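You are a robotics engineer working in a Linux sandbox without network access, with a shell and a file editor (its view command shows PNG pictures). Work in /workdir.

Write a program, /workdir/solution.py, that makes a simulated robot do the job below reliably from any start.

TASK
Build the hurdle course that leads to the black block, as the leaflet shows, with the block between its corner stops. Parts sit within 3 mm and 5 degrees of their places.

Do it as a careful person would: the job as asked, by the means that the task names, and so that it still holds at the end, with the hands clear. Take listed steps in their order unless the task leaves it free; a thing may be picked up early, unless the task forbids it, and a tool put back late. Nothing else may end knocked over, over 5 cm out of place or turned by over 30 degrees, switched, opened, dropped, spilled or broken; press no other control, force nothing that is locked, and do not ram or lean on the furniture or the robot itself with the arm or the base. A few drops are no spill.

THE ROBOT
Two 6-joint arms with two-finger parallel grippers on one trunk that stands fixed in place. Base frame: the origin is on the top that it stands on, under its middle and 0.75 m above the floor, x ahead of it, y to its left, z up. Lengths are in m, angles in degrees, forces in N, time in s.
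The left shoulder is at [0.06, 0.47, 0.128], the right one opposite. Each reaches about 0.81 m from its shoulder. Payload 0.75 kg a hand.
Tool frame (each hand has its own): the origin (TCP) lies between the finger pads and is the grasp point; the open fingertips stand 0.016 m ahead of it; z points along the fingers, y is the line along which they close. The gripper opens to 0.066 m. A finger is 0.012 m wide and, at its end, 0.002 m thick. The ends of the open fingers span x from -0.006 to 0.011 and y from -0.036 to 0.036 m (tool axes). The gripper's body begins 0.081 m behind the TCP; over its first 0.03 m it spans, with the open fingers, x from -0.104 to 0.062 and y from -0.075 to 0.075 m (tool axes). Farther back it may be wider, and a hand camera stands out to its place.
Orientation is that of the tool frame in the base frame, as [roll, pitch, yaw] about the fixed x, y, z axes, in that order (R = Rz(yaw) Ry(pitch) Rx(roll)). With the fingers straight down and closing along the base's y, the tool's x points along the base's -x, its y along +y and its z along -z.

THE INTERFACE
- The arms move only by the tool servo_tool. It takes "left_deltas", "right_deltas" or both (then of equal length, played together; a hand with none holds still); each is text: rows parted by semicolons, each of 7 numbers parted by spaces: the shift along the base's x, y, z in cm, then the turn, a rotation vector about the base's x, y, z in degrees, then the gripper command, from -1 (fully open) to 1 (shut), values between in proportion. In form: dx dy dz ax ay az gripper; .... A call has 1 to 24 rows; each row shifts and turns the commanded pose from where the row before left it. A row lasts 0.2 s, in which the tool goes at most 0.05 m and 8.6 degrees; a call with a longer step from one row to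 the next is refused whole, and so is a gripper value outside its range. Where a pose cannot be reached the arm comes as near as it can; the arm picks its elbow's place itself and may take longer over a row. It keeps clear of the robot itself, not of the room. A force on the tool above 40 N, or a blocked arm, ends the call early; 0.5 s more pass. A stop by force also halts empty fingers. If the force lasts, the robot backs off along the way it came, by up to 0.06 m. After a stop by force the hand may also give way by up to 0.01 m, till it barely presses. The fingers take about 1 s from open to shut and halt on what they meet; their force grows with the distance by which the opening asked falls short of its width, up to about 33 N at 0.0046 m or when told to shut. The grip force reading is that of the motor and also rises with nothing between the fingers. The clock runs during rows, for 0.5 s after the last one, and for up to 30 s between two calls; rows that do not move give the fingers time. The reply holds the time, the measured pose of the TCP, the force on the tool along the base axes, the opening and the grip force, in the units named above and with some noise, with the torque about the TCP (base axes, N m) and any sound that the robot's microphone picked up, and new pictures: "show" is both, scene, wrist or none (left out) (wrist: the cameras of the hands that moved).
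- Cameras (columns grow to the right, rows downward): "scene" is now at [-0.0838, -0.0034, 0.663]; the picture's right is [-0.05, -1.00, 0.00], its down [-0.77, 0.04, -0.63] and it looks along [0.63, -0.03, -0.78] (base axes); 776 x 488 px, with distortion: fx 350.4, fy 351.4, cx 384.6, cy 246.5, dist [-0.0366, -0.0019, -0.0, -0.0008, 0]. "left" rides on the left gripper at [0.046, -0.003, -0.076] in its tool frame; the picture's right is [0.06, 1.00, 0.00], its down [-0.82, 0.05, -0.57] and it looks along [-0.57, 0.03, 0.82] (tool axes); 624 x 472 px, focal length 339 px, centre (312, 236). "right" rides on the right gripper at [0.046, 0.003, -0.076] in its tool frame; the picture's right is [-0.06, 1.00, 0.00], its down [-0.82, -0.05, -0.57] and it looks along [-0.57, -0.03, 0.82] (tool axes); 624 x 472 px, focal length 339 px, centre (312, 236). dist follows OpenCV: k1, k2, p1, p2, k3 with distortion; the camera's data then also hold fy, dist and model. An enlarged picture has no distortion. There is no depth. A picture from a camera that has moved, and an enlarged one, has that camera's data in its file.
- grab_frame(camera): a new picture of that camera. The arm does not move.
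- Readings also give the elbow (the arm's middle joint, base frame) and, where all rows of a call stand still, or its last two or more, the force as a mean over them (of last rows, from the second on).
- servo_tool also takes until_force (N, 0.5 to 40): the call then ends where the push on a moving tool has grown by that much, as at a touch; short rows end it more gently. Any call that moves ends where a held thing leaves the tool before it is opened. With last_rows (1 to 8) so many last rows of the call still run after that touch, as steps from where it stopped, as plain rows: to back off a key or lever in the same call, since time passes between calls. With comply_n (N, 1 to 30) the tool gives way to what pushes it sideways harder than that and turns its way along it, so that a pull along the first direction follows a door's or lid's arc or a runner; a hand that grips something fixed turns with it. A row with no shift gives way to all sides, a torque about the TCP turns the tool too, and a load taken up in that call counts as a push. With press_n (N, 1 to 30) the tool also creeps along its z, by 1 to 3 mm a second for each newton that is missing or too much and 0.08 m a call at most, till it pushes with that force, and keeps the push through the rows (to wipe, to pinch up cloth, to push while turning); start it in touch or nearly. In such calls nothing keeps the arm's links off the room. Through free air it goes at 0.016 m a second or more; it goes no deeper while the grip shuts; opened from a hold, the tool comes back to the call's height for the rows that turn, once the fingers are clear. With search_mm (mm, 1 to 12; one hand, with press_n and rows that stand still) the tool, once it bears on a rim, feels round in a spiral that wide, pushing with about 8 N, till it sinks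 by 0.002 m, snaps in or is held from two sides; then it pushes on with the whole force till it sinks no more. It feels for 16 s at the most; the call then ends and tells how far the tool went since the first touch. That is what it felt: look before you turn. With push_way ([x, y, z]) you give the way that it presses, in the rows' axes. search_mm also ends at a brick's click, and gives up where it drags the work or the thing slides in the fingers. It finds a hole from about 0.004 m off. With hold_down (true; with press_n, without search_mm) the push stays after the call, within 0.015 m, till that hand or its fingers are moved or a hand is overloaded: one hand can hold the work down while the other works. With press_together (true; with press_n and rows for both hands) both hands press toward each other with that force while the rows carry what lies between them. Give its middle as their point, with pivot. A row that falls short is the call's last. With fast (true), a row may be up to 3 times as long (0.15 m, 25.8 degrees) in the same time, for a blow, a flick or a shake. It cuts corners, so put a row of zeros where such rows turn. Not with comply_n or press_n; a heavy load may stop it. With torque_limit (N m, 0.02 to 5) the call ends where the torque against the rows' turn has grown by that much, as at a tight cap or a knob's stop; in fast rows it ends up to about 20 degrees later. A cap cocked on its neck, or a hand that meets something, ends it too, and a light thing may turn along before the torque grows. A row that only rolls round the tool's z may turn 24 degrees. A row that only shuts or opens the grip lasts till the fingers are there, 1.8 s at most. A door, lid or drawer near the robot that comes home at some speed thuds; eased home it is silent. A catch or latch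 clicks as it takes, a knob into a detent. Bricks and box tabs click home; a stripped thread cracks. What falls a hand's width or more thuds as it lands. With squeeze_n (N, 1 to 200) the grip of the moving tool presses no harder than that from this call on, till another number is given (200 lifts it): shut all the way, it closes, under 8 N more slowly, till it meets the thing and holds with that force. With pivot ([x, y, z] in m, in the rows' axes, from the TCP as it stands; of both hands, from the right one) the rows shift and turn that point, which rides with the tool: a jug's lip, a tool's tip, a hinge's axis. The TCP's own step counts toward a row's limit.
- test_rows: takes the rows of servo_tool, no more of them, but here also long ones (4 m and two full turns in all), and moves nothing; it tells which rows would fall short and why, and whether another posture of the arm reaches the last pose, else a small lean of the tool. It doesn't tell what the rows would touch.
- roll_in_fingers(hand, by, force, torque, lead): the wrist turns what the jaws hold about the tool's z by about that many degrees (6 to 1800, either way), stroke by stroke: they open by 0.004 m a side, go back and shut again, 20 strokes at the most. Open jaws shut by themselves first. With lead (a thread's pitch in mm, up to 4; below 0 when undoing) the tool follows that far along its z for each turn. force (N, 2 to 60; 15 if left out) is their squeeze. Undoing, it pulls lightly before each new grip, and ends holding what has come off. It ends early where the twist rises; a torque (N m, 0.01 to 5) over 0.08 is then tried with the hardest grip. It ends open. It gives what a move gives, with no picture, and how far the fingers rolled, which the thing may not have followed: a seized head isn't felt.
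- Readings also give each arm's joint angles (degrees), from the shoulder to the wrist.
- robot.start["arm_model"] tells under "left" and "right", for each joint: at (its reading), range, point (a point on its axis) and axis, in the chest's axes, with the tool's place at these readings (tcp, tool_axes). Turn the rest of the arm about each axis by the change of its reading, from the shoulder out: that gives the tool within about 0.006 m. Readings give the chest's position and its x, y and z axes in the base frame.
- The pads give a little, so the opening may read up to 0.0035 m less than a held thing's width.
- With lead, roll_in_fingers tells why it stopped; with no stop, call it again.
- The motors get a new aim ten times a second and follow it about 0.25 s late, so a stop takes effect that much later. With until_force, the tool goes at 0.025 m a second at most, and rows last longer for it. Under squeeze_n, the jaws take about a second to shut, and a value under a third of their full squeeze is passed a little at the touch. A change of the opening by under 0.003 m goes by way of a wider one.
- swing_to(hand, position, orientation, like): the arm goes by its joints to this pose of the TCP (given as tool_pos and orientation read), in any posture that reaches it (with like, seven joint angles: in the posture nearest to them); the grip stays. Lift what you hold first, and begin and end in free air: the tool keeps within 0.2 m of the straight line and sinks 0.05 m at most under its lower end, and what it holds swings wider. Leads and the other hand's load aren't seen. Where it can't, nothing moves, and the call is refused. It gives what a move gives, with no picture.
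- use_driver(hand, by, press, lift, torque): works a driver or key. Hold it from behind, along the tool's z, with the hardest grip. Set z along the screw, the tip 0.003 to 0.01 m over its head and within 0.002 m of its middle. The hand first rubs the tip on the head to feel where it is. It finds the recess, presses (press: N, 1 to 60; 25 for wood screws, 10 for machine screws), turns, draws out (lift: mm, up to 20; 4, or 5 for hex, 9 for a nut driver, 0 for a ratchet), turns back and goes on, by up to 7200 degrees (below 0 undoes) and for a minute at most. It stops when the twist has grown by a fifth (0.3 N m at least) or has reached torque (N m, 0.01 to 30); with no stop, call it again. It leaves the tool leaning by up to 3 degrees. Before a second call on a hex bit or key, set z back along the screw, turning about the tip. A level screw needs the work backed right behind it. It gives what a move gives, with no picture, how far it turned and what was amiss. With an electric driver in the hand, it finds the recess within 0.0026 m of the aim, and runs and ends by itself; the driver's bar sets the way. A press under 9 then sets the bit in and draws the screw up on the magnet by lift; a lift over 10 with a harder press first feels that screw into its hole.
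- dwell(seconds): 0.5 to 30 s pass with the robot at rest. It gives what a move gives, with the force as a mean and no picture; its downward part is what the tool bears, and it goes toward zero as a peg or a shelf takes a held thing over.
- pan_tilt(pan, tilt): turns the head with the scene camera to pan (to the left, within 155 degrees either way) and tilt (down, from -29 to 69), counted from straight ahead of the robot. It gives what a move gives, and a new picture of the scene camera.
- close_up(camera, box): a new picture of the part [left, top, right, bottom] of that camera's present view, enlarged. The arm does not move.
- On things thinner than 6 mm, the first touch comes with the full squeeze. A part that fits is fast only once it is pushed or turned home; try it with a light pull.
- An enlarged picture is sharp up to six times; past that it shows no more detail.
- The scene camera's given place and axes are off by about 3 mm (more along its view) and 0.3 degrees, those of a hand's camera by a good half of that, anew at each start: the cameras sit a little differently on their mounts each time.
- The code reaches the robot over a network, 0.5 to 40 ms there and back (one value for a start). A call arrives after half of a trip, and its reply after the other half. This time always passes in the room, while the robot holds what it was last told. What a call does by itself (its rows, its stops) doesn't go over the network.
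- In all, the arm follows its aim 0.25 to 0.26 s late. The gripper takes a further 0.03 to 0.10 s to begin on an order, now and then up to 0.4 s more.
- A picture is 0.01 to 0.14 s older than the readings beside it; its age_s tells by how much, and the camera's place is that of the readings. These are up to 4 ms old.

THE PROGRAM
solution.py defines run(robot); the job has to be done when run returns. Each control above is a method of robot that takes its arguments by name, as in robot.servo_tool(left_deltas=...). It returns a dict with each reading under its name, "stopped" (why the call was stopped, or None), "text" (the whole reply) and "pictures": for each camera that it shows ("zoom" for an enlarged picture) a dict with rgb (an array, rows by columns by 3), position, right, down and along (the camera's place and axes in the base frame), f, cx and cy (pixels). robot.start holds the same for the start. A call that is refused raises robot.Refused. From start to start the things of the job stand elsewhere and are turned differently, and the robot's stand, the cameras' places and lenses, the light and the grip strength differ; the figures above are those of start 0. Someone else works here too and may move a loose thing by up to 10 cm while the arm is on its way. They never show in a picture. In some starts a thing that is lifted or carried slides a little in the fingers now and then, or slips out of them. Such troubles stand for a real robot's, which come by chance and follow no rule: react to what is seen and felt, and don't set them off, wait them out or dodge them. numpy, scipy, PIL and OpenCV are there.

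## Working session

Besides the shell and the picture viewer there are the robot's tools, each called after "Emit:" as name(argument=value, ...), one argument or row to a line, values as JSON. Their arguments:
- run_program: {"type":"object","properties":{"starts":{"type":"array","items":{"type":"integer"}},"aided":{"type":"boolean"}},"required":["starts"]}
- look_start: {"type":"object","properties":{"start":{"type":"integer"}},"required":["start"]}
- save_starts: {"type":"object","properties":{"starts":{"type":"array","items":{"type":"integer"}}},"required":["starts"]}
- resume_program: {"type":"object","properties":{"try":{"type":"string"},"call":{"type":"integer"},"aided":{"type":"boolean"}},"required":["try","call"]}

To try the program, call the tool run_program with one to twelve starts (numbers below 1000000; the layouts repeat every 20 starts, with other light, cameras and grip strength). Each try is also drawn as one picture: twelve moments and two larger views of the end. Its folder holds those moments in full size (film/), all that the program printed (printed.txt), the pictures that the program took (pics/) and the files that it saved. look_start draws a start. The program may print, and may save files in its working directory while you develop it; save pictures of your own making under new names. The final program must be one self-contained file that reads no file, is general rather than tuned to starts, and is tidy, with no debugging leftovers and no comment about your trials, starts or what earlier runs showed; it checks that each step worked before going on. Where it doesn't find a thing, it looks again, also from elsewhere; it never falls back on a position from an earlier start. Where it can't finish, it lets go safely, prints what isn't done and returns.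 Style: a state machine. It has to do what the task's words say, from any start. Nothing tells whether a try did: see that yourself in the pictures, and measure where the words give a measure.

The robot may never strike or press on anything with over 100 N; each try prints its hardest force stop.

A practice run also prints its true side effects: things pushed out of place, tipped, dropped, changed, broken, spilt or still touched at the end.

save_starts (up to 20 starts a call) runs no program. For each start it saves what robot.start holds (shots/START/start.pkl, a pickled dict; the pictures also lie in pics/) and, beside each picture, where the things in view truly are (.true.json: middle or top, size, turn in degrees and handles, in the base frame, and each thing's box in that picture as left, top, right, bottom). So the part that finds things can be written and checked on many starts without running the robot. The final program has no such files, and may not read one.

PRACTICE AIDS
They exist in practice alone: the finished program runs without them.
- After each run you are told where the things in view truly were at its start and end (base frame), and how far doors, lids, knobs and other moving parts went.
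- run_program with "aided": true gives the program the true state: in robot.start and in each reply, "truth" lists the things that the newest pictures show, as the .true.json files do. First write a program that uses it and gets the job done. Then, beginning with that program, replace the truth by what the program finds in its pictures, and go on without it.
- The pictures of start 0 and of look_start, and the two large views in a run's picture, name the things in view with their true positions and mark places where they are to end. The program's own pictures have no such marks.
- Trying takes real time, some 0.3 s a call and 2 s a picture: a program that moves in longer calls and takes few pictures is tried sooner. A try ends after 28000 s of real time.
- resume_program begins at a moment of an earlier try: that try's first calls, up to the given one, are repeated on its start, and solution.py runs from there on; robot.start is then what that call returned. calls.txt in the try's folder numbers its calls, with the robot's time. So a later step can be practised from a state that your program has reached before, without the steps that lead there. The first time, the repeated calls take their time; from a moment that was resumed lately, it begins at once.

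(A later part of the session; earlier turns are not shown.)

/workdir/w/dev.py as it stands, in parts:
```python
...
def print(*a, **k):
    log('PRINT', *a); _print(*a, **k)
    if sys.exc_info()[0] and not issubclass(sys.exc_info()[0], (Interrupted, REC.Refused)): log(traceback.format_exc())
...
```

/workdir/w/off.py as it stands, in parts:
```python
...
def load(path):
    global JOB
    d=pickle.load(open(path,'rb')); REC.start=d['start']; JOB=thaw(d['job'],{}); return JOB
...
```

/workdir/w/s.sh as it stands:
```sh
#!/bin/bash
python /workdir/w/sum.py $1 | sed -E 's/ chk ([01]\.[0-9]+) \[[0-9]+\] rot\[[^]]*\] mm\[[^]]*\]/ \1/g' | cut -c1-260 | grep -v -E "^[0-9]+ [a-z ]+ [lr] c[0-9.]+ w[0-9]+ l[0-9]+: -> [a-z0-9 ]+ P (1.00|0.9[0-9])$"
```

Emit:
run_program(
  starts=[133,130,135,121,124,126],
  aided=false,
)

```text
start 133: the program ran to its end; ended at 1184 s after 848 calls; force stops 2, the hardest at 40 N; side effects: none; picture: runs/024_start133/film.png
truly, at the start (base frame, m): corner stop middle [0.468, -0.243, 0.023], turned -90.0 degrees; corner stop middle [0.468, -0.306, 0.023], turned -90.0 degrees; corner stop middle [0.468, -0.37, 0.023], turned -90.0 degrees; corner stop middle [0.464, -0.506, 0.007], turned 107.0 degrees; block middle [0.498, -0.092, 0.038], turned -146.0 degrees; hurdle post middle [0.455, 0.421, 0.067], turned -94.0 degrees; hurdle post middle [0.385, 0.426, 0.067], turned -94.0 degrees; striped bar middle [0.24, -0.232, 0.014], turned 134.0 degrees; hurdle post middle [0.449, 0.336, 0.053], turned -94.0 degrees; hurdle post middle [0.379, 0.341, 0.053], turned -94.0 degrees; striped bar middle [0.362, -0.491, 0.006], turned -100.0 degrees; hurdle post middle [0.345, 0.298, 0.038], turned -140.0 degrees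; hurdle post middle [0.253, 0.319, 0.038], turned 44.0 degrees; striped bar middle [0.36, -0.311, 0.014], turned 177.0 degrees; course plate middle [0.33, 0.0, 0.009], turned -90.0 degrees; course parts board middle [0.364, 0.342, 0.01], turned -94.0 degrees
truly, at the end (base frame, m): corner stop middle [0.381, -0.083, 0.021], turned 180.0 degrees; corner stop middle [0.279, -0.083, 0.021], turned -89.0 degrees; corner stop middle [0.279, -0.132, 0.021], turned 1.0 degrees; block middle [0.331, -0.109, 0.056], turned 90.0 degrees; hurdle post middle [0.271, -0.024, 0.065], turned -90.0 degrees; hurdle post middle [0.389, -0.024, 0.065], turned -90.0 degrees; striped bar middle [0.33, 0.036, 0.096], turned -90.0 degrees; hurdle post middle [0.389, 0.036, 0.051], turned -90.0 degrees; hurdle post middle [0.271, 0.036, 0.051], turned -90.0 degrees; striped bar middle [0.329, 0.096, 0.068], turned 90.0 degrees; hurdle post middle [0.271, 0.096, 0.037], turned 90.0 degrees; hurdle post middle [0.389, 0.096, 0.037], turned -90.0 degrees; striped bar middle [0.329, -0.024, 0.124], turned 90.0 degrees; start cone middle [0.33, 0.142, 0.03], turned -90.0 degrees
truly, parts that move: cardboard flap turns from 0 (shut) to 150 (open) degrees: -0 at the start, -0 to -0 on the way, -0 at the end
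Carry was interrupted: stopped in row 9 (left hand): the force on the tool passed its limit at 40 N (the readings are from after the stop); the commanded pose is now the measured one
Carry was interrupted: stopped in row 7 (left hand): the force on the tool passed its limit at 40 N (the readings are from after the stop); the commanded pose is now the measured one
Seat was interrupted: the arm did not get there

start 130: the program ran to its end; ended at 1025 s after 730 calls; force stops 0; side effects: none; picture: runs/024_start130/film.png
truly, at the start (base frame, m): corner stop middle [0.41, -0.117, 0.007], turned 85.0 degrees; corner stop middle [0.418, -0.306, 0.023], turned -90.0 degrees; corner stop middle [0.418, -0.37, 0.023], turned -90.0 degrees; corner stop middle [0.376, -0.492, 0.014], turned 101.0 degrees; block middle [0.431, 0.069, 0.038], turned 27.0 degrees; hurdle post middle [0.359, 0.448, 0.067], turned -84.0 degrees; hurdle post middle [0.289, 0.44, 0.067], turned -84.0 degrees; striped bar middle [0.244, -0.197, 0.014], turned 68.0 degrees; hurdle post middle [0.368, 0.363, 0.053], turned -84.0 degrees; hurdle post middle [0.298, 0.356, 0.053], turned -84.0 degrees; striped bar middle [0.285, -0.29, 0.02], turned -90.0 degrees; hurdle post middle [0.46, 0.458, 0.03], turned -9.0 degrees; hurdle post middle [0.239, 0.356, 0.038], turned -22.0 degrees; striped bar middle [0.297, -0.512, 0.006], turned -94.0 degrees; start cone middle [0.482, -0.496, 0.023], turned 105.0 degrees; course plate middle [0.28, 0.0, 0.009], turned -90.0 degrees
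truly, at the end (base frame, m): corner stop middle [0.229, -0.083, 0.021], turned -90.0 degrees; corner stop middle [0.229, -0.132, 0.021], turned 1.0 degrees; corner stop middle [0.331, -0.133, 0.021], turned 90.0 degrees; corner stop middle [0.331, -0.084, 0.021], turned -180.0 degrees; block middle [0.281, -0.108, 0.056], turned -90.0 degrees; hurdle post middle [0.221, -0.024, 0.065], turned -90.0 degrees; hurdle post middle [0.339, -0.024, 0.065], turned -90.0 degrees; striped bar middle [0.281, -0.024, 0.124], turned 90.0 degrees; hurdle post middle [0.339, 0.036, 0.051], turned -90.0 degrees; hurdle post middle [0.221, 0.036, 0.051], turned -90.0 degrees; striped bar middle [0.28, 0.036, 0.096], turned -90.0 degrees; hurdle post middle [0.339, 0.096, 0.037], turned -90.0 degrees; hurdle post middle [0.221, 0.096, 0.037], turned -90.0 degrees; striped bar middle [0.281, 0.096, 0.068], turned -90.0 degrees; start cone middle [0.28, 0.142, 0.03], turned 90.0 degrees
truly, parts that move: cardboard flap turns from 0 (shut) to 150 (open) degrees: -0 at the start, -0 to -0 on the way, -0 at the end

start 135: the program ran to its end; ended at 1243 s after 874 calls; force stops 0; side effects: none; picture: runs/024_start135/film.png
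truly, at the start (base frame, m): corner stop middle [0.468, -0.193, 0.023], turned -90.0 degrees; corner stop middle [0.468, -0.256, 0.023], turned -90.0 degrees; corner stop middle [0.468, -0.32, 0.023], turned -90.0 degrees; block middle [0.497, -0.033, 0.038], turned -7.0 degrees; hurdle post middle [0.458, 0.493, 0.067], turned -89.0 degrees; hurdle post middle [0.388, 0.491, 0.067], turned -88.0 degrees; striped bar middle [0.335, -0.185, 0.02], turned -90.0 degrees; hurdle post middle [0.461, 0.408, 0.053], turned -88.0 degrees; hurdle post middle [0.391, 0.406, 0.053], turned -88.0 degrees; striped bar middle [0.352, -0.135, 0.01], turned 99.0 degrees; hurdle post middle [0.495, 0.174, 0.03], turned -94.0 degrees; hurdle post middle [0.333, 0.499, 0.038], turned -45.0 degrees; striped bar middle [0.326, -0.466, 0.01], turned 151.0 degrees; start cone middle [0.366, -0.349, 0.031], turned -134.0 degrees; course plate middle [0.33, 0.05, 0.009], turned -90.0 degrees; course parts board middle [0.376, 0.405, 0.01], turned -88.0 degrees
truly, at the end (base frame, m): corner stop middle [0.28, -0.033, 0.021], turned -86.0 degrees; corner stop middle [0.279, -0.082, 0.021], turned 0.0 degrees; corner stop middle [0.382, -0.033, 0.021], turned -179.0 degrees; corner stop middle [0.382, -0.082, 0.021], turned 88.0 degrees; block middle [0.332, -0.057, 0.056], turned -90.0 degrees; hurdle post middle [0.389, 0.026, 0.065], turned -90.0 degrees; hurdle post middle [0.271, 0.026, 0.065], turned -90.0 degrees; striped bar middle [0.329, 0.146, 0.068], turned -90.0 degrees; hurdle post middle [0.389, 0.086, 0.051], turned -90.0 degrees; hurdle post middle [0.271, 0.086, 0.051], turned -90.0 degrees; striped bar middle [0.332, 0.026, 0.124], turned 90.0 degrees; hurdle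 post middle [0.271, 0.146, 0.037], turned -90.0 degrees; hurdle post middle [0.389, 0.146, 0.037], turned -90.0 degrees; striped bar middle [0.33, 0.086, 0.096], turned -90.0 degrees; start cone middle [0.33, 0.192, 0.03], turned -89.0 degrees
truly, parts that move: right table drawer slides from 0 (shut) to 330 (open) mm: 0 at the start, 0 to 0 on the way, 0 at the end; cardboard flap turns from 0 (shut) to 150 (open) degrees: -0 at the start, -0 to -0 on the way, -0 at the end
The block does not sit right.
Seat was interrupted: stopped in row 5 (right hand): the held thing left the tool; the commanded pose is now the measured one

start 121: the program ran to its end; ended at 1035 s after 726 calls; force stops 0; side effects: none; picture: runs/024_start121/film.png
truly, at the start (base frame, m): corner stop middle [0.431, -0.142, 0.007], turned -21.0 degrees; corner stop middle [0.416, -0.294, 0.023], turned -88.0 degrees; corner stop middle [0.418, -0.358, 0.023], turned -88.0 degrees; corner stop middle [0.421, -0.421, 0.023], turned -88.0 degrees; block middle [0.445, -0.007, 0.038], turned -93.0 degrees; hurdle post middle [0.412, 0.412, 0.067], turned -101.0 degrees; hurdle post middle [0.343, 0.426, 0.067], turned -101.0 degrees; striped bar middle [0.192, -0.225, 0.014], turned -170.0 degrees; hurdle post middle [0.395, 0.329, 0.053], turned -101.0 degrees; hurdle post middle [0.327, 0.342, 0.053], turned -101.0 degrees; striped bar middle [0.279, -0.338, 0.014], turned -5.0 degrees; hurdle post middle [0.192, 0.266, 0.038], turned 171.0 degrees; hurdle post middle [0.445, -0.097, 0.03], turned -26.0 degrees; striped bar middle [0.447, -0.517, 0.006], turned -60.0 degrees; start cone middle [0.261, -0.471, 0.023], turned -28.0 degrees; course plate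 middle [0.28, 0.0, 0.009], turned -90.0 degrees
truly, at the end (base frame, m): corner stop middle [0.229, -0.084, 0.021], turned -90.0 degrees; corner stop middle [0.331, -0.083, 0.021], turned 179.0 degrees; corner stop middle [0.229, -0.133, 0.021], turned 0.0 degrees; block middle [0.28, -0.109, 0.056], turned 90.0 degrees; hurdle post middle [0.339, -0.024, 0.065], turned 90.0 degrees; hurdle post middle [0.221, -0.024, 0.065], turned -90.0 degrees; striped bar middle [0.28, 0.096, 0.068], turned 90.0 degrees; hurdle post middle [0.339, 0.036, 0.051], turned -90.0 degrees; hurdle post middle [0.221, 0.036, 0.051], turned -90.0 degrees; striped bar middle [0.28, 0.036, 0.096], turned -90.0 degrees; hurdle post middle [0.221, 0.096, 0.037], turned 90.0 degrees; hurdle post middle [0.339, 0.096, 0.037], turned 90.0 degrees; striped bar middle [0.28, -0.024, 0.124], turned 90.0 degrees; start cone middle [0.28, 0.142, 0.03], turned -89.0 degrees
truly, parts that move: cardboard flap turns from 0 (shut) to 150 (open) degrees: -0 at the start, -0 to -0 on the way, -0 at the end

start 124: the program ran to its end; ended at 904 s after 644 calls; force stops 0; side effects: none; picture: runs/024_start124/film.png
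truly, at the start (base frame, m): corner stop middle [0.418, -0.243, 0.023], turned -90.0 degrees; corner stop middle [0.418, -0.306, 0.023], turned -90.0 degrees; corner stop middle [0.418, -0.37, 0.023], turned -90.0 degrees; corner stop middle [0.418, -0.433, 0.023], turned -90.0 degrees; block middle [0.441, -0.062, 0.038], turned -76.0 degrees; hurdle post middle [0.413, 0.449, 0.067], turned -90.0 degrees; hurdle post middle [0.343, 0.449, 0.067], turned -90.0 degrees; striped bar middle [0.284, -0.453, 0.014], turned -164.0 degrees; hurdle post middle [0.413, 0.364, 0.053], turned -90.0 degrees; hurdle post middle [0.343, 0.364, 0.053], turned -90.0 degrees; striped bar middle [0.387, -0.172, 0.006], turned -78.0 degrees; hurdle post middle [0.412, 0.069, 0.03], turned 53.0 degrees; hurdle post middle [0.287, 0.395, 0.038], turned -158.0 degrees; striped bar middle [0.275, -0.255, 0.014], turned -178.0 degrees; start cone middle [0.353, -0.464, 0.031], turned 133.0 degrees; course plate middle [0.28, 0.0, 0.009], turned -90.0 degrees
truly, at the end (base frame, m): corner stop middle [0.229, -0.083, 0.021], turned -90.0 degrees; corner stop middle [0.331, -0.084, 0.021], turned 179.0 degrees; corner stop middle [0.229, -0.133, 0.021], turned 0.0 degrees; block middle [0.28, -0.108, 0.056], turned 90.0 degrees; hurdle post middle [0.221, -0.024, 0.065], turned -90.0 degrees; hurdle post middle [0.339, -0.024, 0.065], turned -90.0 degrees; striped bar middle [0.28, -0.024, 0.124], turned -90.0 degrees; hurdle post middle [0.339, 0.036, 0.051], turned -90.0 degrees; hurdle post middle [0.221, 0.036, 0.051], turned -90.0 degrees; striped bar middle [0.281, 0.036, 0.096], turned -90.0 degrees; hurdle post middle [0.339, 0.096, 0.037], turned 90.0 degrees; hurdle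 post middle [0.221, 0.096, 0.037], turned 90.0 degrees; striped bar middle [0.28, 0.096, 0.068], turned 90.0 degrees; start cone middle [0.28, 0.142, 0.03], turned -90.0 degrees
truly, parts that move: cardboard flap turns from 0 (shut) to 150 (open) degrees: -0 at the start, -0 to -0 on the way, -0 at the end

start 126: the program ran to its end; ended at 994 s after 708 calls; force stops 0; side effects: none; picture: runs/024_start126/film.png
truly, at the start (base frame, m): corner stop middle [0.418, -0.293, 0.023], turned -90.0 degrees; corner stop middle [0.418, -0.356, 0.023], turned -90.0 degrees; corner stop middle [0.42, -0.504, 0.018], turned -15.0 degrees; corner stop middle [0.494, -0.598, 0.007], turned 78.0 degrees; block middle [0.436, -0.123, 0.038], turned -163.0 degrees; hurdle post middle [0.411, 0.365, 0.067], turned -94.0 degrees; hurdle post middle [0.341, 0.37, 0.067], turned -94.0 degrees; striped bar middle [0.285, -0.285, 0.02], turned -90.0 degrees; hurdle post middle [0.404, 0.28, 0.053], turned -94.0 degrees; hurdle post middle [0.335, 0.285, 0.053], turned -94.0 degrees; striped bar middle [0.263, -0.446, 0.014], turned 93.0 degrees; hurdle post middle [0.333, 0.327, 0.038], turned -132.0 degrees; hurdle post middle [0.443, 0.19, 0.038], turned 24.0 degrees; striped bar middle [0.285, -0.395, 0.02], turned -90.0 degrees; start cone middle [0.342, -0.57, 0.023], turned 100.0 degrees; course plate middle [0.28, -0.05, 0.009], turned -90.0 degrees
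truly, at the end (base frame, m): corner stop middle [0.229, -0.183, 0.021], turned 0.0 degrees; corner stop middle [0.331, -0.134, 0.021], turned 180.0 degrees; corner stop middle [0.229, -0.133, 0.021], turned -90.0 degrees; block middle [0.28, -0.158, 0.056], turned 90.0 degrees; hurdle post middle [0.221, -0.074, 0.065], turned -90.0 degrees; hurdle post middle [0.339, -0.074, 0.065], turned -90.0 degrees; striped bar middle [0.281, -0.074, 0.124], turned -90.0 degrees; hurdle post middle [0.339, -0.014, 0.051], turned -90.0 degrees; hurdle post middle [0.221, -0.014, 0.051], turned -90.0 degrees; striped bar middle [0.279, 0.046, 0.068], turned 90.0 degrees; hurdle post middle [0.339, 0.046, 0.037], turned 90.0 degrees; hurdle post middle [0.221, 0.046, 0.037], turned -90.0 degrees; striped bar middle [0.279, -0.014, 0.096], turned -90.0 degrees; start cone middle [0.28, 0.092, 0.03], turned -89.0 degrees
truly, parts that move: cardboard flap turns from 0 (shut) to 150 (open) degrees: -0 at the start, -0 to -0 on the way, -0 at the end
The corner stop 1 does not sit right.
```

```bash
cd /workdir && w/s.sh 024 | grep -v "^   verify"; grep -n "STOPPED" runs/024_start133/log.txt runs/024_start135/log.txt | cut -c1-200
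```

```text
## 024_start121
226 corner stop r c7.6 w38 l21: -> spot [ 270. -143.   31.] lean 20
292 block r c1.5 w51 l20: -> block lean 20 P 0.77
397 yellow post l c0.1 w18 l0: -> near yellow post lean 0 P 0.84
431 yellow post l c0.2 w18 l0: -> far yellow post lean 0 P 0.88
502 green post r c6.9 w18 l40: -> spot [115. 125.  11.] lean 40
## 024_start124
## 024_start126
130 corner stop r c0.3 w28 l0: -> corner stop 1 lean 1 P !!157 PRINT The corner stop 1 does not sit right. 0.98
556 start cone r c3.4 w26 l25: -> start cone lean 24 P (held@576 [0.59, 1.0]) 1.00
## 024_start130
218 corner stop r c14.3 w12 l30: -> spot [250.  -9.  28.] lean 40
278 block l c4.2 w51 l10: -> spot [ 120. -115.    0.] lean 10 (held@295 [0.45, 1.0])
## 024_start133
270 block l c8.1 w51 l40: !!282 STOPPED stopped in row 9 (left hand): the force on the tool passed its limit at 40 N (the readings are from af !!282 PRINT Carry was interrupted: stopped in row 9 (left hand): the force on the tool passed its limit at 40 N (the 
307 block r c0.0 w51 l0: -> block lean 1 P 0.82
565 start cone r c5.5 w26 l25: -> start cone lean 25 x x x x x x !!652 PRINT Seat was interrupted: the arm did not get there !!652 SEAT -> RECOVER !!653 RECOVER -> CARRY -> spot [115. 125.  11.] lean 21
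673 start cone l c3.4 w26 l25: -> start cone lean 23 P (held@696 [0.51, 0.0]) P (held@707 [0.44, 0.0]) 0.99
790 bar r c3.3 w12 l0: re -> bar on the blue posts lean 1 P 0.97
## 024_start135
221 corner stop r c1.7 w38 l33: -> corner stop 2 lean 9 x P -> spot [157. -70.  13.] lean 3
278 corner stop r c1.5 w38 l30: -> corner stop 2 lean 9 P -> corner stop 2 lean 35 x x -> spot [157. -70.  13.] lean 6
351 corner stop r c1.5 w38 l30: -> corner stop 2 lean 10 x -> corner stop 2 lean 28 P 1.00
403 block r c7.0 w51 l49: -> block lean 50 P (held@430 [0.57, 1.0]) !!434 PRINT The block does not sit right. 0.70
440 block r c0.1 w51 l9: -> block lean 1 P 0.81
547 yellow post l c0.2 w18 l0: -> near yellow post lean 0 P 0.70
580 yellow post l c0.2 w18 l0: -> far yellow post lean 0 P 0.74
675 start cone r c8.4 w26 l25: -> spot [155. -75.  11.] lean 25
770 bar r c1.3 w12 l6: -> bar on the yellow posts lean 22 P 0.87
805 bar r c6.4 w12 l7: rechoose
809 bar r c6.8 w12 l3: -> bar on the blue posts lean 11 !!830 STOPPED stopped in row 5 (right hand): the held thing left the tool; the commanded pose is now the measured on !!830 PRINT Seat was interrupted: stopped in row 5 (right hand): the held thing left th
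runs/024_start133/log.txt:128:[ 282  354] STOPPED stopped in row 9 (left hand): the force on the tool passed its limit at 40 N (the readings are from after the stop); the commanded pose is now the mea
runs/024_start133/log.txt:133:[ 286  360] STOPPED stopped in row 7 (left hand): the force on the tool passed its limit at 40 N (the readings are from after the stop); the commanded pose is now the mea
runs/024_start135/log.txt:414:[ 830 1059] STOPPED stopped in row 5 (right hand): the held thing left the tool; the commanded pose is now the measured one
```

```bash
cd /workdir && cat w/t20.py; cat w/l.sh
```

```text
import pickle, sys, numpy as np
sys.path.insert(0,'w')
np.set_printoptions(precision=1, suppress=True, linewidth=220)
d = pickle.load(open(sys.argv[1]+'/calls.pkl','rb'))
a,b = int(sys.argv[2]), int(sys.argv[3])
side = sys.argv[4]
for n,name,args,r in d['calls']:
    if a<=n<=b and name in ('servo_tool','swing_to'):
        k = side+'_deltas'
        if name=='servo_tool' and k not in args: continue
        if name=='swing_to' and args['hand']!=side: continue
        rows = np.array([[float(x) for x in row.split()] for row in args[k].split(';')]) if name=='servo_tool' else np.zeros((1,7))
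        print(n,name,len(rows),'sum',rows[:,:3].sum(0)*10,'pos',np.array(r[side+'_tool_pos'])*1000,'J',np.array(r[side+'_joint angles']),'F',np.array(r[side+'_wrist_force']),'w',r[side+'_gripper_width'], r['stopped'])
        t = r['text']
        extra=[l for l in t.split('\n') if not any(l.startswith(p) for p in ('t:','left_','right_','chest','head'))]
        if extra: print('     ', ' | '.join(extra)[:400])
for m in d['moves']:
    if a<=m[0]<=b and m[1]==side:
        print('move',m[0],'free',m[5],'short',m[7]*180/np.pi, 'cmd-reading', None if m[4] is None else (m[4]-m[2])*180/np.pi)
#!/bin/bash
awk -v a=$2 -v b=$3 '{n=substr($0,2,4)+0} n>=a && n<=b' /workdir/runs/$1*/log.txt | grep -v -E "  sight|SURVEY -> EX|EXAMINE ->|== done|  learn" | cut -c1-${4:-190}
```

```bash
cd /workdir && w/l.sh 024_start133 270 310 170; python w/t20.py runs/024_start133 278 290 left | cut -c1-260; python - <<'E'
import pickle,numpy as np
d=pickle.load(open('/workdir/runs/024_start133/calls.pkl','rb'))
for n,name,a,r in d['calls']:
    if n in (282,286): print(n); print(a['left_deltas'].replace(';','\n')[:800])
E
```

```text
[ 270  335] CHOOSE -> INSPECT block left cost 8.1 w51 open 66 lean 40 at [492. -83.  58.]
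[ 274  343]   remeasure block True [0.63 0.83] [ 46 111] merits [2.08 1.47 1.34] rot[-0.  -0.1  0. ] mm[ 0.3 -0.   1.3] 
[ 274  343] INSPECT -> GRASP block left cost 8.1 w51 open 66 lean 40 at [492. -83.  60.]
[ 279  350] GRASP -> CARRY 
[ 281  352]   held [0.68 0.88] [40 82] rot[ 0.2 -0.3  0.8] mm[-0.7 -0.7  0.2] w 50.40 
[ 282  354] STOPPED stopped in row 9 (left hand): the force on the tool passed its limit at 40 N (the readings are from after the stop); the commanded pose is now the mea
[ 282  354] PRINT Carry was interrupted: stopped in row 9 (left hand): the force on the tool passed its limit at 40 N (the readings are from after the stop); the commande
[ 282  354] CARRY -> RECOVER spot [ 165. -160.    0.] lean 34
[ 283  356] RECOVER -> CARRY 
[ 285  359]   held [0.73 0.99] [43 95] rot[ 0.2  0.2 -0.3] mm[ 0.  -0.1  0. ] w 50.40 
[ 286  360] STOPPED stopped in row 7 (left hand): the force on the tool passed its limit at 40 N (the readings are from after the stop); the commanded pose is now the mea
[ 286  360] PRINT Carry was interrupted: stopped in row 7 (left hand): the force on the tool passed its limit at 40 N (the readings are from after the stop); the commande
[ 286  360] CARRY -> RECOVER spot [ 165. -160.    0.] lean 33
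[ 287  362] RECOVER -> CARRY 
[ 289  363]   held [0.64 0.97] [38 90] rot[-0.1 -0.  -0. ] mm[-0.1  0.  -0.1] w 50.40 
[ 291  369] CARRY -> SEAT spot [ 165. -160.    0.] lean 41
[ 293  371]   held [0.5  0.88] [30 89] rot[-0.6  0.8 -0.1] mm[-1.8  0.4 -2.5] w 50.40 
[ 296  373] SEAT -> RELEASE 
[ 299  376]   remeasure block True [0.53] [39] merits [1.51 0.87 0.7 ] rot[-0.1  0.2  0.4] mm[ 3.9 -0.5 -0.7] 
[ 299  376] RELEASE -> SURVEY 
[ 307  384] CHOOSE -> INSPECT block right cost 0.0 w51 open 66 lean 0 at [ 171. -158.   57.]
[ 310  387]   remeasure block True [1.] [85] merits [2.8] rot[ 0.1 -0.1 -0.1] mm[-0.  -0.3 -0.3] 
[ 310  387] INSPECT -> GRASP block right cost 0.0 w51 open 66 lean 0 at [ 171. -159.   57.]
278 servo_tool 2 sum [0. 0. 0.] pos [496.2 -75.5  54.4] J [50.5 54.3  0.  44.   4.6 43.5 -8.1] F [-9.5 11.2  2.9] w 0.0504 None
      left joints allow a turn about the tool's z of: [160.0, -180.0]
279 servo_tool 11 sum [ 0.7 -0.9 57.4] pos [495.4 -74.6  67.9] J [50.5 54.3  0.  41.1  4.1 47.7 -7.5] F [-0.1 -0.6 -9.1] w 0.0504 None
      left joints allow a turn about the tool's z of: [160.0, -180.0]
282 servo_tool 24 sum [-154.   -33.3   41.3] pos [484.9 -62.5  68.6] J [50.5 53.8  0.  39.9  3.8 54.8 -6.9] F [ 7.3 -7.8  0.8] w 0.0504 stopped in row 9 (left hand): the force on the tool passed its limit at 40 N (the readings are from after the stop); the com
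      left joints allow a turn about the tool's z of: [160.0, -180.0] | stops so far: 1, the hardest at 40 N | stopped in row 9 (left hand): the force on the tool passed its limit at 40 N (the readings are from after the stop); the commanded pose is now the me
283 servo_tool 5 sum [ 0.  0. 25.] pos [485.4 -63.6  89.7] J [50.5 54.2  0.  35.   3.7 59.3 -6.8] F [-12.8  14.3  -6. ] w 0.0504 None
      left joints allow a turn about the tool's z of: [160.0, -180.0] | stops so far: 1, the hardest at 40 N
286 servo_tool 24 sum [-160.   -45.    63.4] pos [482.1 -57.4 105.3] J [50.4 53.   0.  33.9  3.7 62.9 -5.9] F [ 3.7 -3.9 -0.5] w 0.0504 stopped in row 7 (left hand): the force on the tool passed its limit at 40 N (the readings are from after the stop); the com
      left joints allow a turn about the tool's z of: [170.0, -180.0] | stops so far: 2, the hardest at 40 N | stopped in row 7 (left hand): the force on the tool passed its limit at 40 N (the readings are from after the stop); the commanded pose is now the me
287 servo_tool 5 sum [ 0.  0. 25.] pos [482.7 -58.2 133.9] J [50.4 54.9  0.  24.9  3.5 69.7 -5.7] F [-8.   9.  -3.7] w 0.0504 None
      left joints allow a turn about the tool's z of: [170.0, -180.0] | stops so far: 2, the hardest at 40 N
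290 servo_tool 24 sum [-196.8  -63.2   21.6] pos [ 290.3 -122.   129.1] J [ 61.   50.1   0.   35.2  26.1  76.1 -46.5] F [ 14.4 -25.   -0.7] w 0.0504 None
      left joints allow a turn about the tool's z of: [120.0, -220.0] | stops so far: 2, the hardest at 40 N
move 279 free False short [ 0.1 -1.1 -0.1 -0.3  0.1  0.3] cmd-reading [ 0.  -3.9 -1.  -0.2  0.1  0.2]
move 282 free True short [-17.2  -3.2   5.7 -36.1  18.   69.6] cmd-reading None
move 286 free True short [-17.3  -2.8  12.5 -36.5   9.2  71.4] cmd-reading None
282
-0.0962 0.2479 -0.4359 0.8453 0.7569 0.1575 1.0000
-0.1551 0.1839 0.9287 0.0066 0.0028 -0.0125 1.0000
-0.1648 0.1957 0.9240 0.0071 0.0030 -0.0126 1.0000
-0.1745 0.2073 0.9191 0.0076 0.0032 -0.0127 1.0000
-0.1840 0.2190 0.9140 0.0082 0.0033 -0.0126 1.0000
-0.1935 0.2305 0.9087 0.0087 0.0036 -0.0128 1.0000
-0.2029 0.2419 0.9031 0.0092 0.0038 -0.0128 1.0000
-0.2122 0.2533 0.8973 0.0098 0.0039 -0.0127 1.0000
0.0000 0.0000 0.0000 0.0000 0.0000 0.0000 1.0000
-1.0242 -0.5598 -0.1289 0.4510 0.3337 -2.8562 1.0000
-0.8819 -0.4248 -0.1345 0.5667 0.2048 -2.2314 1.0000
-0.8895 -0.4126 -0.1253 0.5293 0.1932 -2.2530 1.0000
-0.8938 -0.3989 -0.1157 0.4899 0.1817 -2.2665 1.0000
-0.9023 -0.3870 -0.1067 0.4525 0.1718 -2.2907 1.0000
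-1.0415 -0.1922 -0.8094 1.1929 0.7618 -2.3074 1.0000
-0.9121 -0.3579 -0.0840 0
286
0.0823 -0.0057 2.7923 -1.8882 -1.4400 0.0302 1.0000
-0.1670 0.1995 0.8728 0.0074 0.0024 -0.0124 1.0000
-0.1755 0.2099 0.8680 0.0081 0.0028 -0.0124 1.0000
-0.1839 0.2202 0.8632 -0.2394 0.3718 0.6168 1.0000
-0.1923 0.2304 0.8582 0.0090 0.0031 -0.0124 1.0000
-0.2006 0.2406 0.8530 0.0095 0.0032 -0.0123 1.0000
-0.2089 0.2507 0.8477 0.0100 0.0034 -0.0123 1.0000
0.0000 0.0000 0.0000 0.0000 0.0000 0.0000 1.0000
-1.1649 -0.4453 -0.8099 0.9341 1.0020 -3.1381 1.0000
-0.8772 -0.4518 -0.1135 0.3161 0.2162 -2.4116 1.0000
-0.8844 -0.4392 -0.1052 0.2794 0.2040 -2.4242 1.0000
-0.8911 -0.4264 -0.0968 0.2421 0.1925 -2.4352 1.0000
-0.8978 -0.4136 -0.0884 0.2044 0.1817 -2.4465 1.0000
-0.9043 -0.4006 -0.0799 0.1662 0.1717 -2.4572 1.0000
-0.9103 -0.3874 -0.0714 0.1274 0.1625 -2.4670 1.0000
-0.9159 -0.3741 -0.062
```

```bash
cd /workdir && sed -n 1,212p src/b_kit.py
```

```text
# ---------------------------------------------------------------- the hand, in the tool frame

OPEN = 66 * MM
FINGERTIP = 16 * MM
PAD_MIDDLE = 3 * MM
FINGER_SECTIONS = [(16, -1.5, 8.5, 2), (6, -6, 11, 6), (-45, -27, 31, 30), (-81, -30, 34, 32)]
FINGERS = {side: Solid(np.array([(x, side * y, z) for z, low, high, thickness in FINGER_SECTIONS
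                                 for x in (low, high) for y in (0, thickness)]) * MM) for side in (-1, 1)}
HAND_BODY = [block_solid((-38, -77, -115), (40, 77, -79)), block_solid((-106, -26, -142), (-30, 26, -82)),
             block_solid((38, -13, -102), (66, 13, -69)), block_solid((-42, -40, -235), (42, 40, -115))]
BODY_CLOUD = np.vstack([surface_points(solid.points, 13 * MM) for solid in HAND_BODY])
FINGER_CLOUDS = {side: np.vstack([fine[fine[:, 2] > -10 * MM], coarse[coarse[:, 2] <= -10 * MM]])
                 for side, finger in FINGERS.items()
                 for fine, coarse in [(surface_points(finger.points, 3 * MM), surface_points(finger.points, 9 * MM))]}


def hand_solids(tool, opening):
    fingers = [(finger, tool @ pose((0, side * opening / 2, 0))) for side, finger in FINGERS.items()]
    return fingers + [(solid, tool) for solid in HAND_BODY]


def finger_cloud(opening):
    return np.vstack([cloud + (0, side * opening / 2, 0) for side, cloud in FINGER_CLOUDS.items()])


# ---------------------------------------------------------------- the kit, measured in mm

PLATE_TOP = 18 * MM
PEG_LENGTH = 11 * MM
HOLDER_DEPTH = 10.7 * MM
HOLE_HALF = 6.06
START_HOLE = (0.0, 142.2)
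STOP_HOLES = [(-58.95, -140.4), (58.95, -140.4), (58.95, -75.2), (-58.95, -75.2)]
BLOCK_PLACE = (0.0, -107.8)
POST_X = 59.0
HURDLES = {'blue': (-23.8, 104.6), 'yellow': (36.2, 76.6), 'green': (96.2, 48.6)}
BAR_OVER_POST = 2.0
HOLES = [START_HOLE] + STOP_HOLES + [(side * POST_X, y) for y, _ in HURDLES.values() for side in (-1, 1)]

PEG = Solid(np.vstack([box_points((-5.73, -5.73, -10), (5.73, 5.73, 0.5)),
                       box_points((-4.73, -4.73, -11), (4.73, 4.73, -10.9))]) * MM)
PLATE = Shape('grey', [block_solid((-85, -170, 0), (85, 170, 18))])
BOARD = Shape('wood', [block_solid((-135, -135, 0), (135, 135, 8))])
RACKS = [block_solid((x - 4, -36, 8), (x + 4, 114, 17)) for x in (6, -84)]
FITTINGS = [Shape('black', [block_solid((x - 12.5, y - 12.5, 8), (x + 12.5, y + 12.5, 20)) for x, y in holders] + racks)
            for holders, racks in ((itertools.product((15, 85), (-85, 0, 85)), []),
                                   ([(88, 93.5), (88, 30), (88, -33.5), (88, -97), (-8, -97)], RACKS))]
LEAFLET = Shape('paper', [Solid(np.array([(x + t, y, z) for x, z in ((0, 0), (150, 262))
                                          for y in (-212, 212) for t in (0, 4)]) * MM)])
CARTON = Shape('wood', [block_solid((0, -180, 0), (110, 180, 64)), block_solid((0, -58, 0), (106, 58, 200))])
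BOTTLE = Shape('crimson', [Solid(round_points([(0, 35), (135, 37), (200, 18), (238, 17)], 16))])


def post_shape(colour, height):
    cheeks = [Solid(np.array([(x, side * y, height - z) for x in (-8.7, 8.7)
                              for y, z in ((8.7, 7.3), (8.7, 0.3), (6.8, 0.3), (2.2, 4.6), (2.1, 7.3))]) * MM, 0.3 * MM)
              for side in (-1, 1)]
    return Shape(colour, [PEG, block_solid((-9, -9, 0), (9, 9, height - 4.3), 0.3)] + cheeks)


def bar_shape():
    """Red and white stripes along x; the red ones' borders are marks."""
    along_x = turn(1, 90 * DEG)
    stripes = [Solid(apply(along_x, round_points([(start, 6), (start + 30, 6)], 16)), coloured=number % 2 == 0)
               for number, start in enumerate(range(-75, 75, 30))]
    ring = apply(along_x, round_points([(0, 1000)], 24))
    borders = ((-45, 1), (-15, -1), (15, 1), (45, -1))
    return Shape('red', stripes, (np.vstack([ring * 6 * MM + (x * MM, 0, 0) for x, _ in borders]),
                                  np.vstack([np.tile((way, 0.0, 0.0), (24, 1)) for _, way in borders]),
                                  np.tile(ring, (4, 1))), axis=0, twist=0.01 * DEG)


@dataclass
class Grasps:
    """Ways to hold a part: the tool in the part's frame, the width held and the way back to clear it."""
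    frames: np.ndarray
    widths: np.ndarray
    backs: np.ndarray
    costs: np.ndarray


def grasp_back(shape, tool):
    return FINGERTIP - apply(inverse(tool), shape.hull)[:, 2].min() + 22 * MM


def grasps_of(shape, grips, tilts, favourite):
    """Tool frames all round each grip: (heading of the closing line, centre, width, overreach, cost)."""
    found = []
    for heading, centre, width, overreach, cost in grips:
        for tilt in tilts:
            tool = (pose(np.array(centre) * MM) @ turn(2, heading * DEG) @ turn(1, (180 - tilt) * DEG)
                    @ pose((-PAD_MIDDLE, 0, overreach * MM - FINGERTIP)))
            solids = [entry for gap in (1, 8) for entry in hand_solids(tool, (width + gap) * MM)]
            if all(solid.depth(apply(inverse(frame), shape.cloud)).max() < (-8 * MM if solid in HAND_BODY else 0)
                   for solid, frame in solids):
                found.append((tool, width * MM, grasp_back(shape, tool),
                              cost + min(((tilt - favourite) / 30) ** 2, 2.0)))
    return Grasps(*(np.array(column) for column in zip(*found)))


def quarter_turns(count):
    return [turn(2, k * 2 * np.pi / count) for k in range(count)]


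@dataclass(eq=False)
class Kind:
    """A sort of part. Rests are the directions of its own frame that can point up when it lies loose;
    set_downs are (direction up when let go, direction up when settled, cost); lookalikes are turns
    that change its look but little."""
    name: str
    count: int
    shape: Shape
    symmetries: list
    rests: list
    set_downs: list
    grips: list
    tilts: range = range(-180, 180, 10)
    favourite_tilt: float = 10
    yaw_step: float = 15
    sinks: float = PEG_LENGTH
    lookalikes: tuple = (np.eye(4),)

    @cached_property
    def grasps(self):
        return grasps_of(self.shape, self.grips, self.tilts, self.favourite_tilt)

    @cached_property
    def resting_turns(self):
        """The ways it can lie, without those that look the same."""
        turns = []
        for rest, yaw in itertools.product(self.rests, np.arange(0, 360, self.yaw_step)):
            frame = turn(2, yaw * DEG) @ upright_turn(rest)
            twins = frame @ np.array(self.symmetries)
            if not turns or abs(twins[:, None] - np.array(turns)).max((2, 3)).min() > 1e-6:
                turns.append(frame)
        return turns


def tilted(roll, tilt):
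    """The direction that lies tilt degrees from z, toward the heading roll."""
    return (turn(2, roll * DEG) @ turn(1, tilt * DEG))[:3, 2]


def post_kind(colour, height):
    levels = [(max(height - 45, height * 0.55), 0.0), (height - 14, 0.5), ((height - 11) / 2, 1.0)]
    return Kind(f'{colour} post', 2, post_shape(colour, height), quarter_turns(2),
                [UP, tilted(0, 90), tilted(90, 90)],
                [(UP, UP, 1.0)] + [(tilted(roll, 90), tilted(roll, 90), 0.0) for roll in (0, 90)],
                [(heading, (0, 0, level), 18, overreach, cost + extra) for heading in (0, 90)
                 for level, cost in levels for overreach, extra in ((12, 0.0), (6, 0.4))],
                yaw_step=10, lookalikes=tuple(quarter_turns(4)[:2]))


TIPPED = tilted(225, 40)
STOP = Kind('corner stop', 4,
            Shape('orange', [PEG, block_solid((-6, -6, 0), (22, 5.9, 16), 1.4),
                             block_solid((-6, -6, 0), (5.9, 22, 16), 1.4)]),
            quarter_turns(1), [UP, TIPPED, -UP, tilted(0, 90), tilted(90, 90), tilted(225, 90)],
            [(TIPPED, TIPPED, 0.5)] + [(tilted(roll, tilt), tilted(roll, 90), cost)
                                       for roll in (0, 90) for tilt, cost in ((90, 0.0), (110, 1.0))],
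            [(heading + flip, centre, width, overreach, cost) for flip in (0, 180)
             for heading, centre, width, overreach, cost in (
                 (0, (0, 8, 8), 28, 5, 0.0), (90, (8, 0, 8), 28, 5, 0.0), (45, (8, 8, 8), 38.4, 5, 0.6),
                 (0, (0, 8, 8), 28, 2.5, 1.2), (90, (8, 0, 8), 28, 2.5, 1.2),
                 (0, (17, 0, 8), 11.9, 4, 1.5), (90, (0, 17, 8), 11.9, 4, 1.5),
                 (0, (0, 0, -6.5), 11.5, 3, 2.0), (90, (0, 0, -6.5), 11.5, 3, 2.0))])
BLOCK = Kind('block', 1,
             Shape('black', [Solid(np.array([(x, side * y, z) for x in (-51.2, 51.2) for side in (-1, 1)
                                             for y, z in ((25.3, 0), (25.3, 70), (22.6, 75.3))]) * MM)]),
             quarter_turns(2), [UP, tilted(0, 90), tilted(90, 90)], [(UP, UP, 0.0)],
             [(0, (x, 0, z), 50.6, 14, cost)
              for x, z, cost in ((0, 56, 0.0), (-15, 56, 1.5), (15, 56, 1.5), (0, 38, 2.0))],
             favourite_tilt=0, yaw_step=6, sinks=16 * MM)
POSTS = {colour: post_kind(colour, height) for colour, (_, height) in HURDLES.items()}
CONE = Kind('start cone', 1,
            Shape('purple', [PEG, Solid(round_points([(0, 13), (14.4, 13), (34.6, 3.6)], 48))], axis=2, twist=12 * DEG),
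            quarter_turns(4), [UP] + [tilted(roll, tilt) for roll in (0, 22, 45, 68) for tilt in (90, 114)],
            [(UP, UP, 0.0)] + [(tilted(roll, 90), tilted(roll, 90), 1.0) for roll in range(0, 90, 15)],
            [(heading, (0, 0, 7.2), 26, overreach, cost) for heading in range(0, 90, 15)
             for overreach, cost in ((4.2, 0.0), (8, 0.2))], tilts=range(25, 290, 10), favourite_tilt=25)
BAR = Kind('bar', 3, bar_shape(),
           [turn(0, roll * DEG) @ flip for roll in range(0, 360, 10) for flip in quarter_turns(2)],
           [UP], [(UP, UP, 0.0)],
           [(0, (side * x, 0, 0), 12, overreach, min((x / 25) ** 2, 3 + x / 30) + cost)
            for overreach, cost, places in ((4, 0.0, (0, 15, 30, 45, 57, 69)), (2, 2.0, (0, 20, 45, 69)))
            for x in places for side in ((1, -1) if x else (1,))],
           tilts=range(-30, 41, 10), favourite_tilt=0, yaw_step=3, sinks=5 * MM)
KINDS = [STOP, BLOCK, *POSTS.values(), CONE, BAR]


@dataclass(eq=False)
class Goal:
    """A place of the course; goals of one step may be filled in any order."""
    step: int
    kind: Kind
    frame: np.ndarray
    name: str


def course_goals(plate):
    """The places in the leaflet's order; the bars go from the lowest to the highest."""
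    def at(x, y, height=0.0, yaw=0):
        return plate @ pose((x * MM, y * MM, PLATE_TOP + height * MM)) @ turn(2, yaw * DEG)

    steps = [[(STOP, at(*hole, yaw=90 * k), f'corner stop {k + 1}') for k, hole in enumerate(STOP_HOLES)],
             [(BLOCK, at(*BLOCK_PLACE), 'block')]]
    steps += [[(POSTS[colour], at(side * POST_X, y), f'{word} {colour} post')
               for side, word in ((1, 'far'), (-1, 'near'))] for colour, (y, _) in HURDLES.items()]
    steps += [[(CONE, at(*START_HOLE), 'start cone')]]
    steps += [[(BAR, at(0, y, height + BAR_OVER_POST), f'bar on the {colour} posts')]
              for colour, (y, height) in reversed(HURDLES.items())]
    return [Goal(number, *entry) for number, step in enumerate(steps) for entry in step]
```

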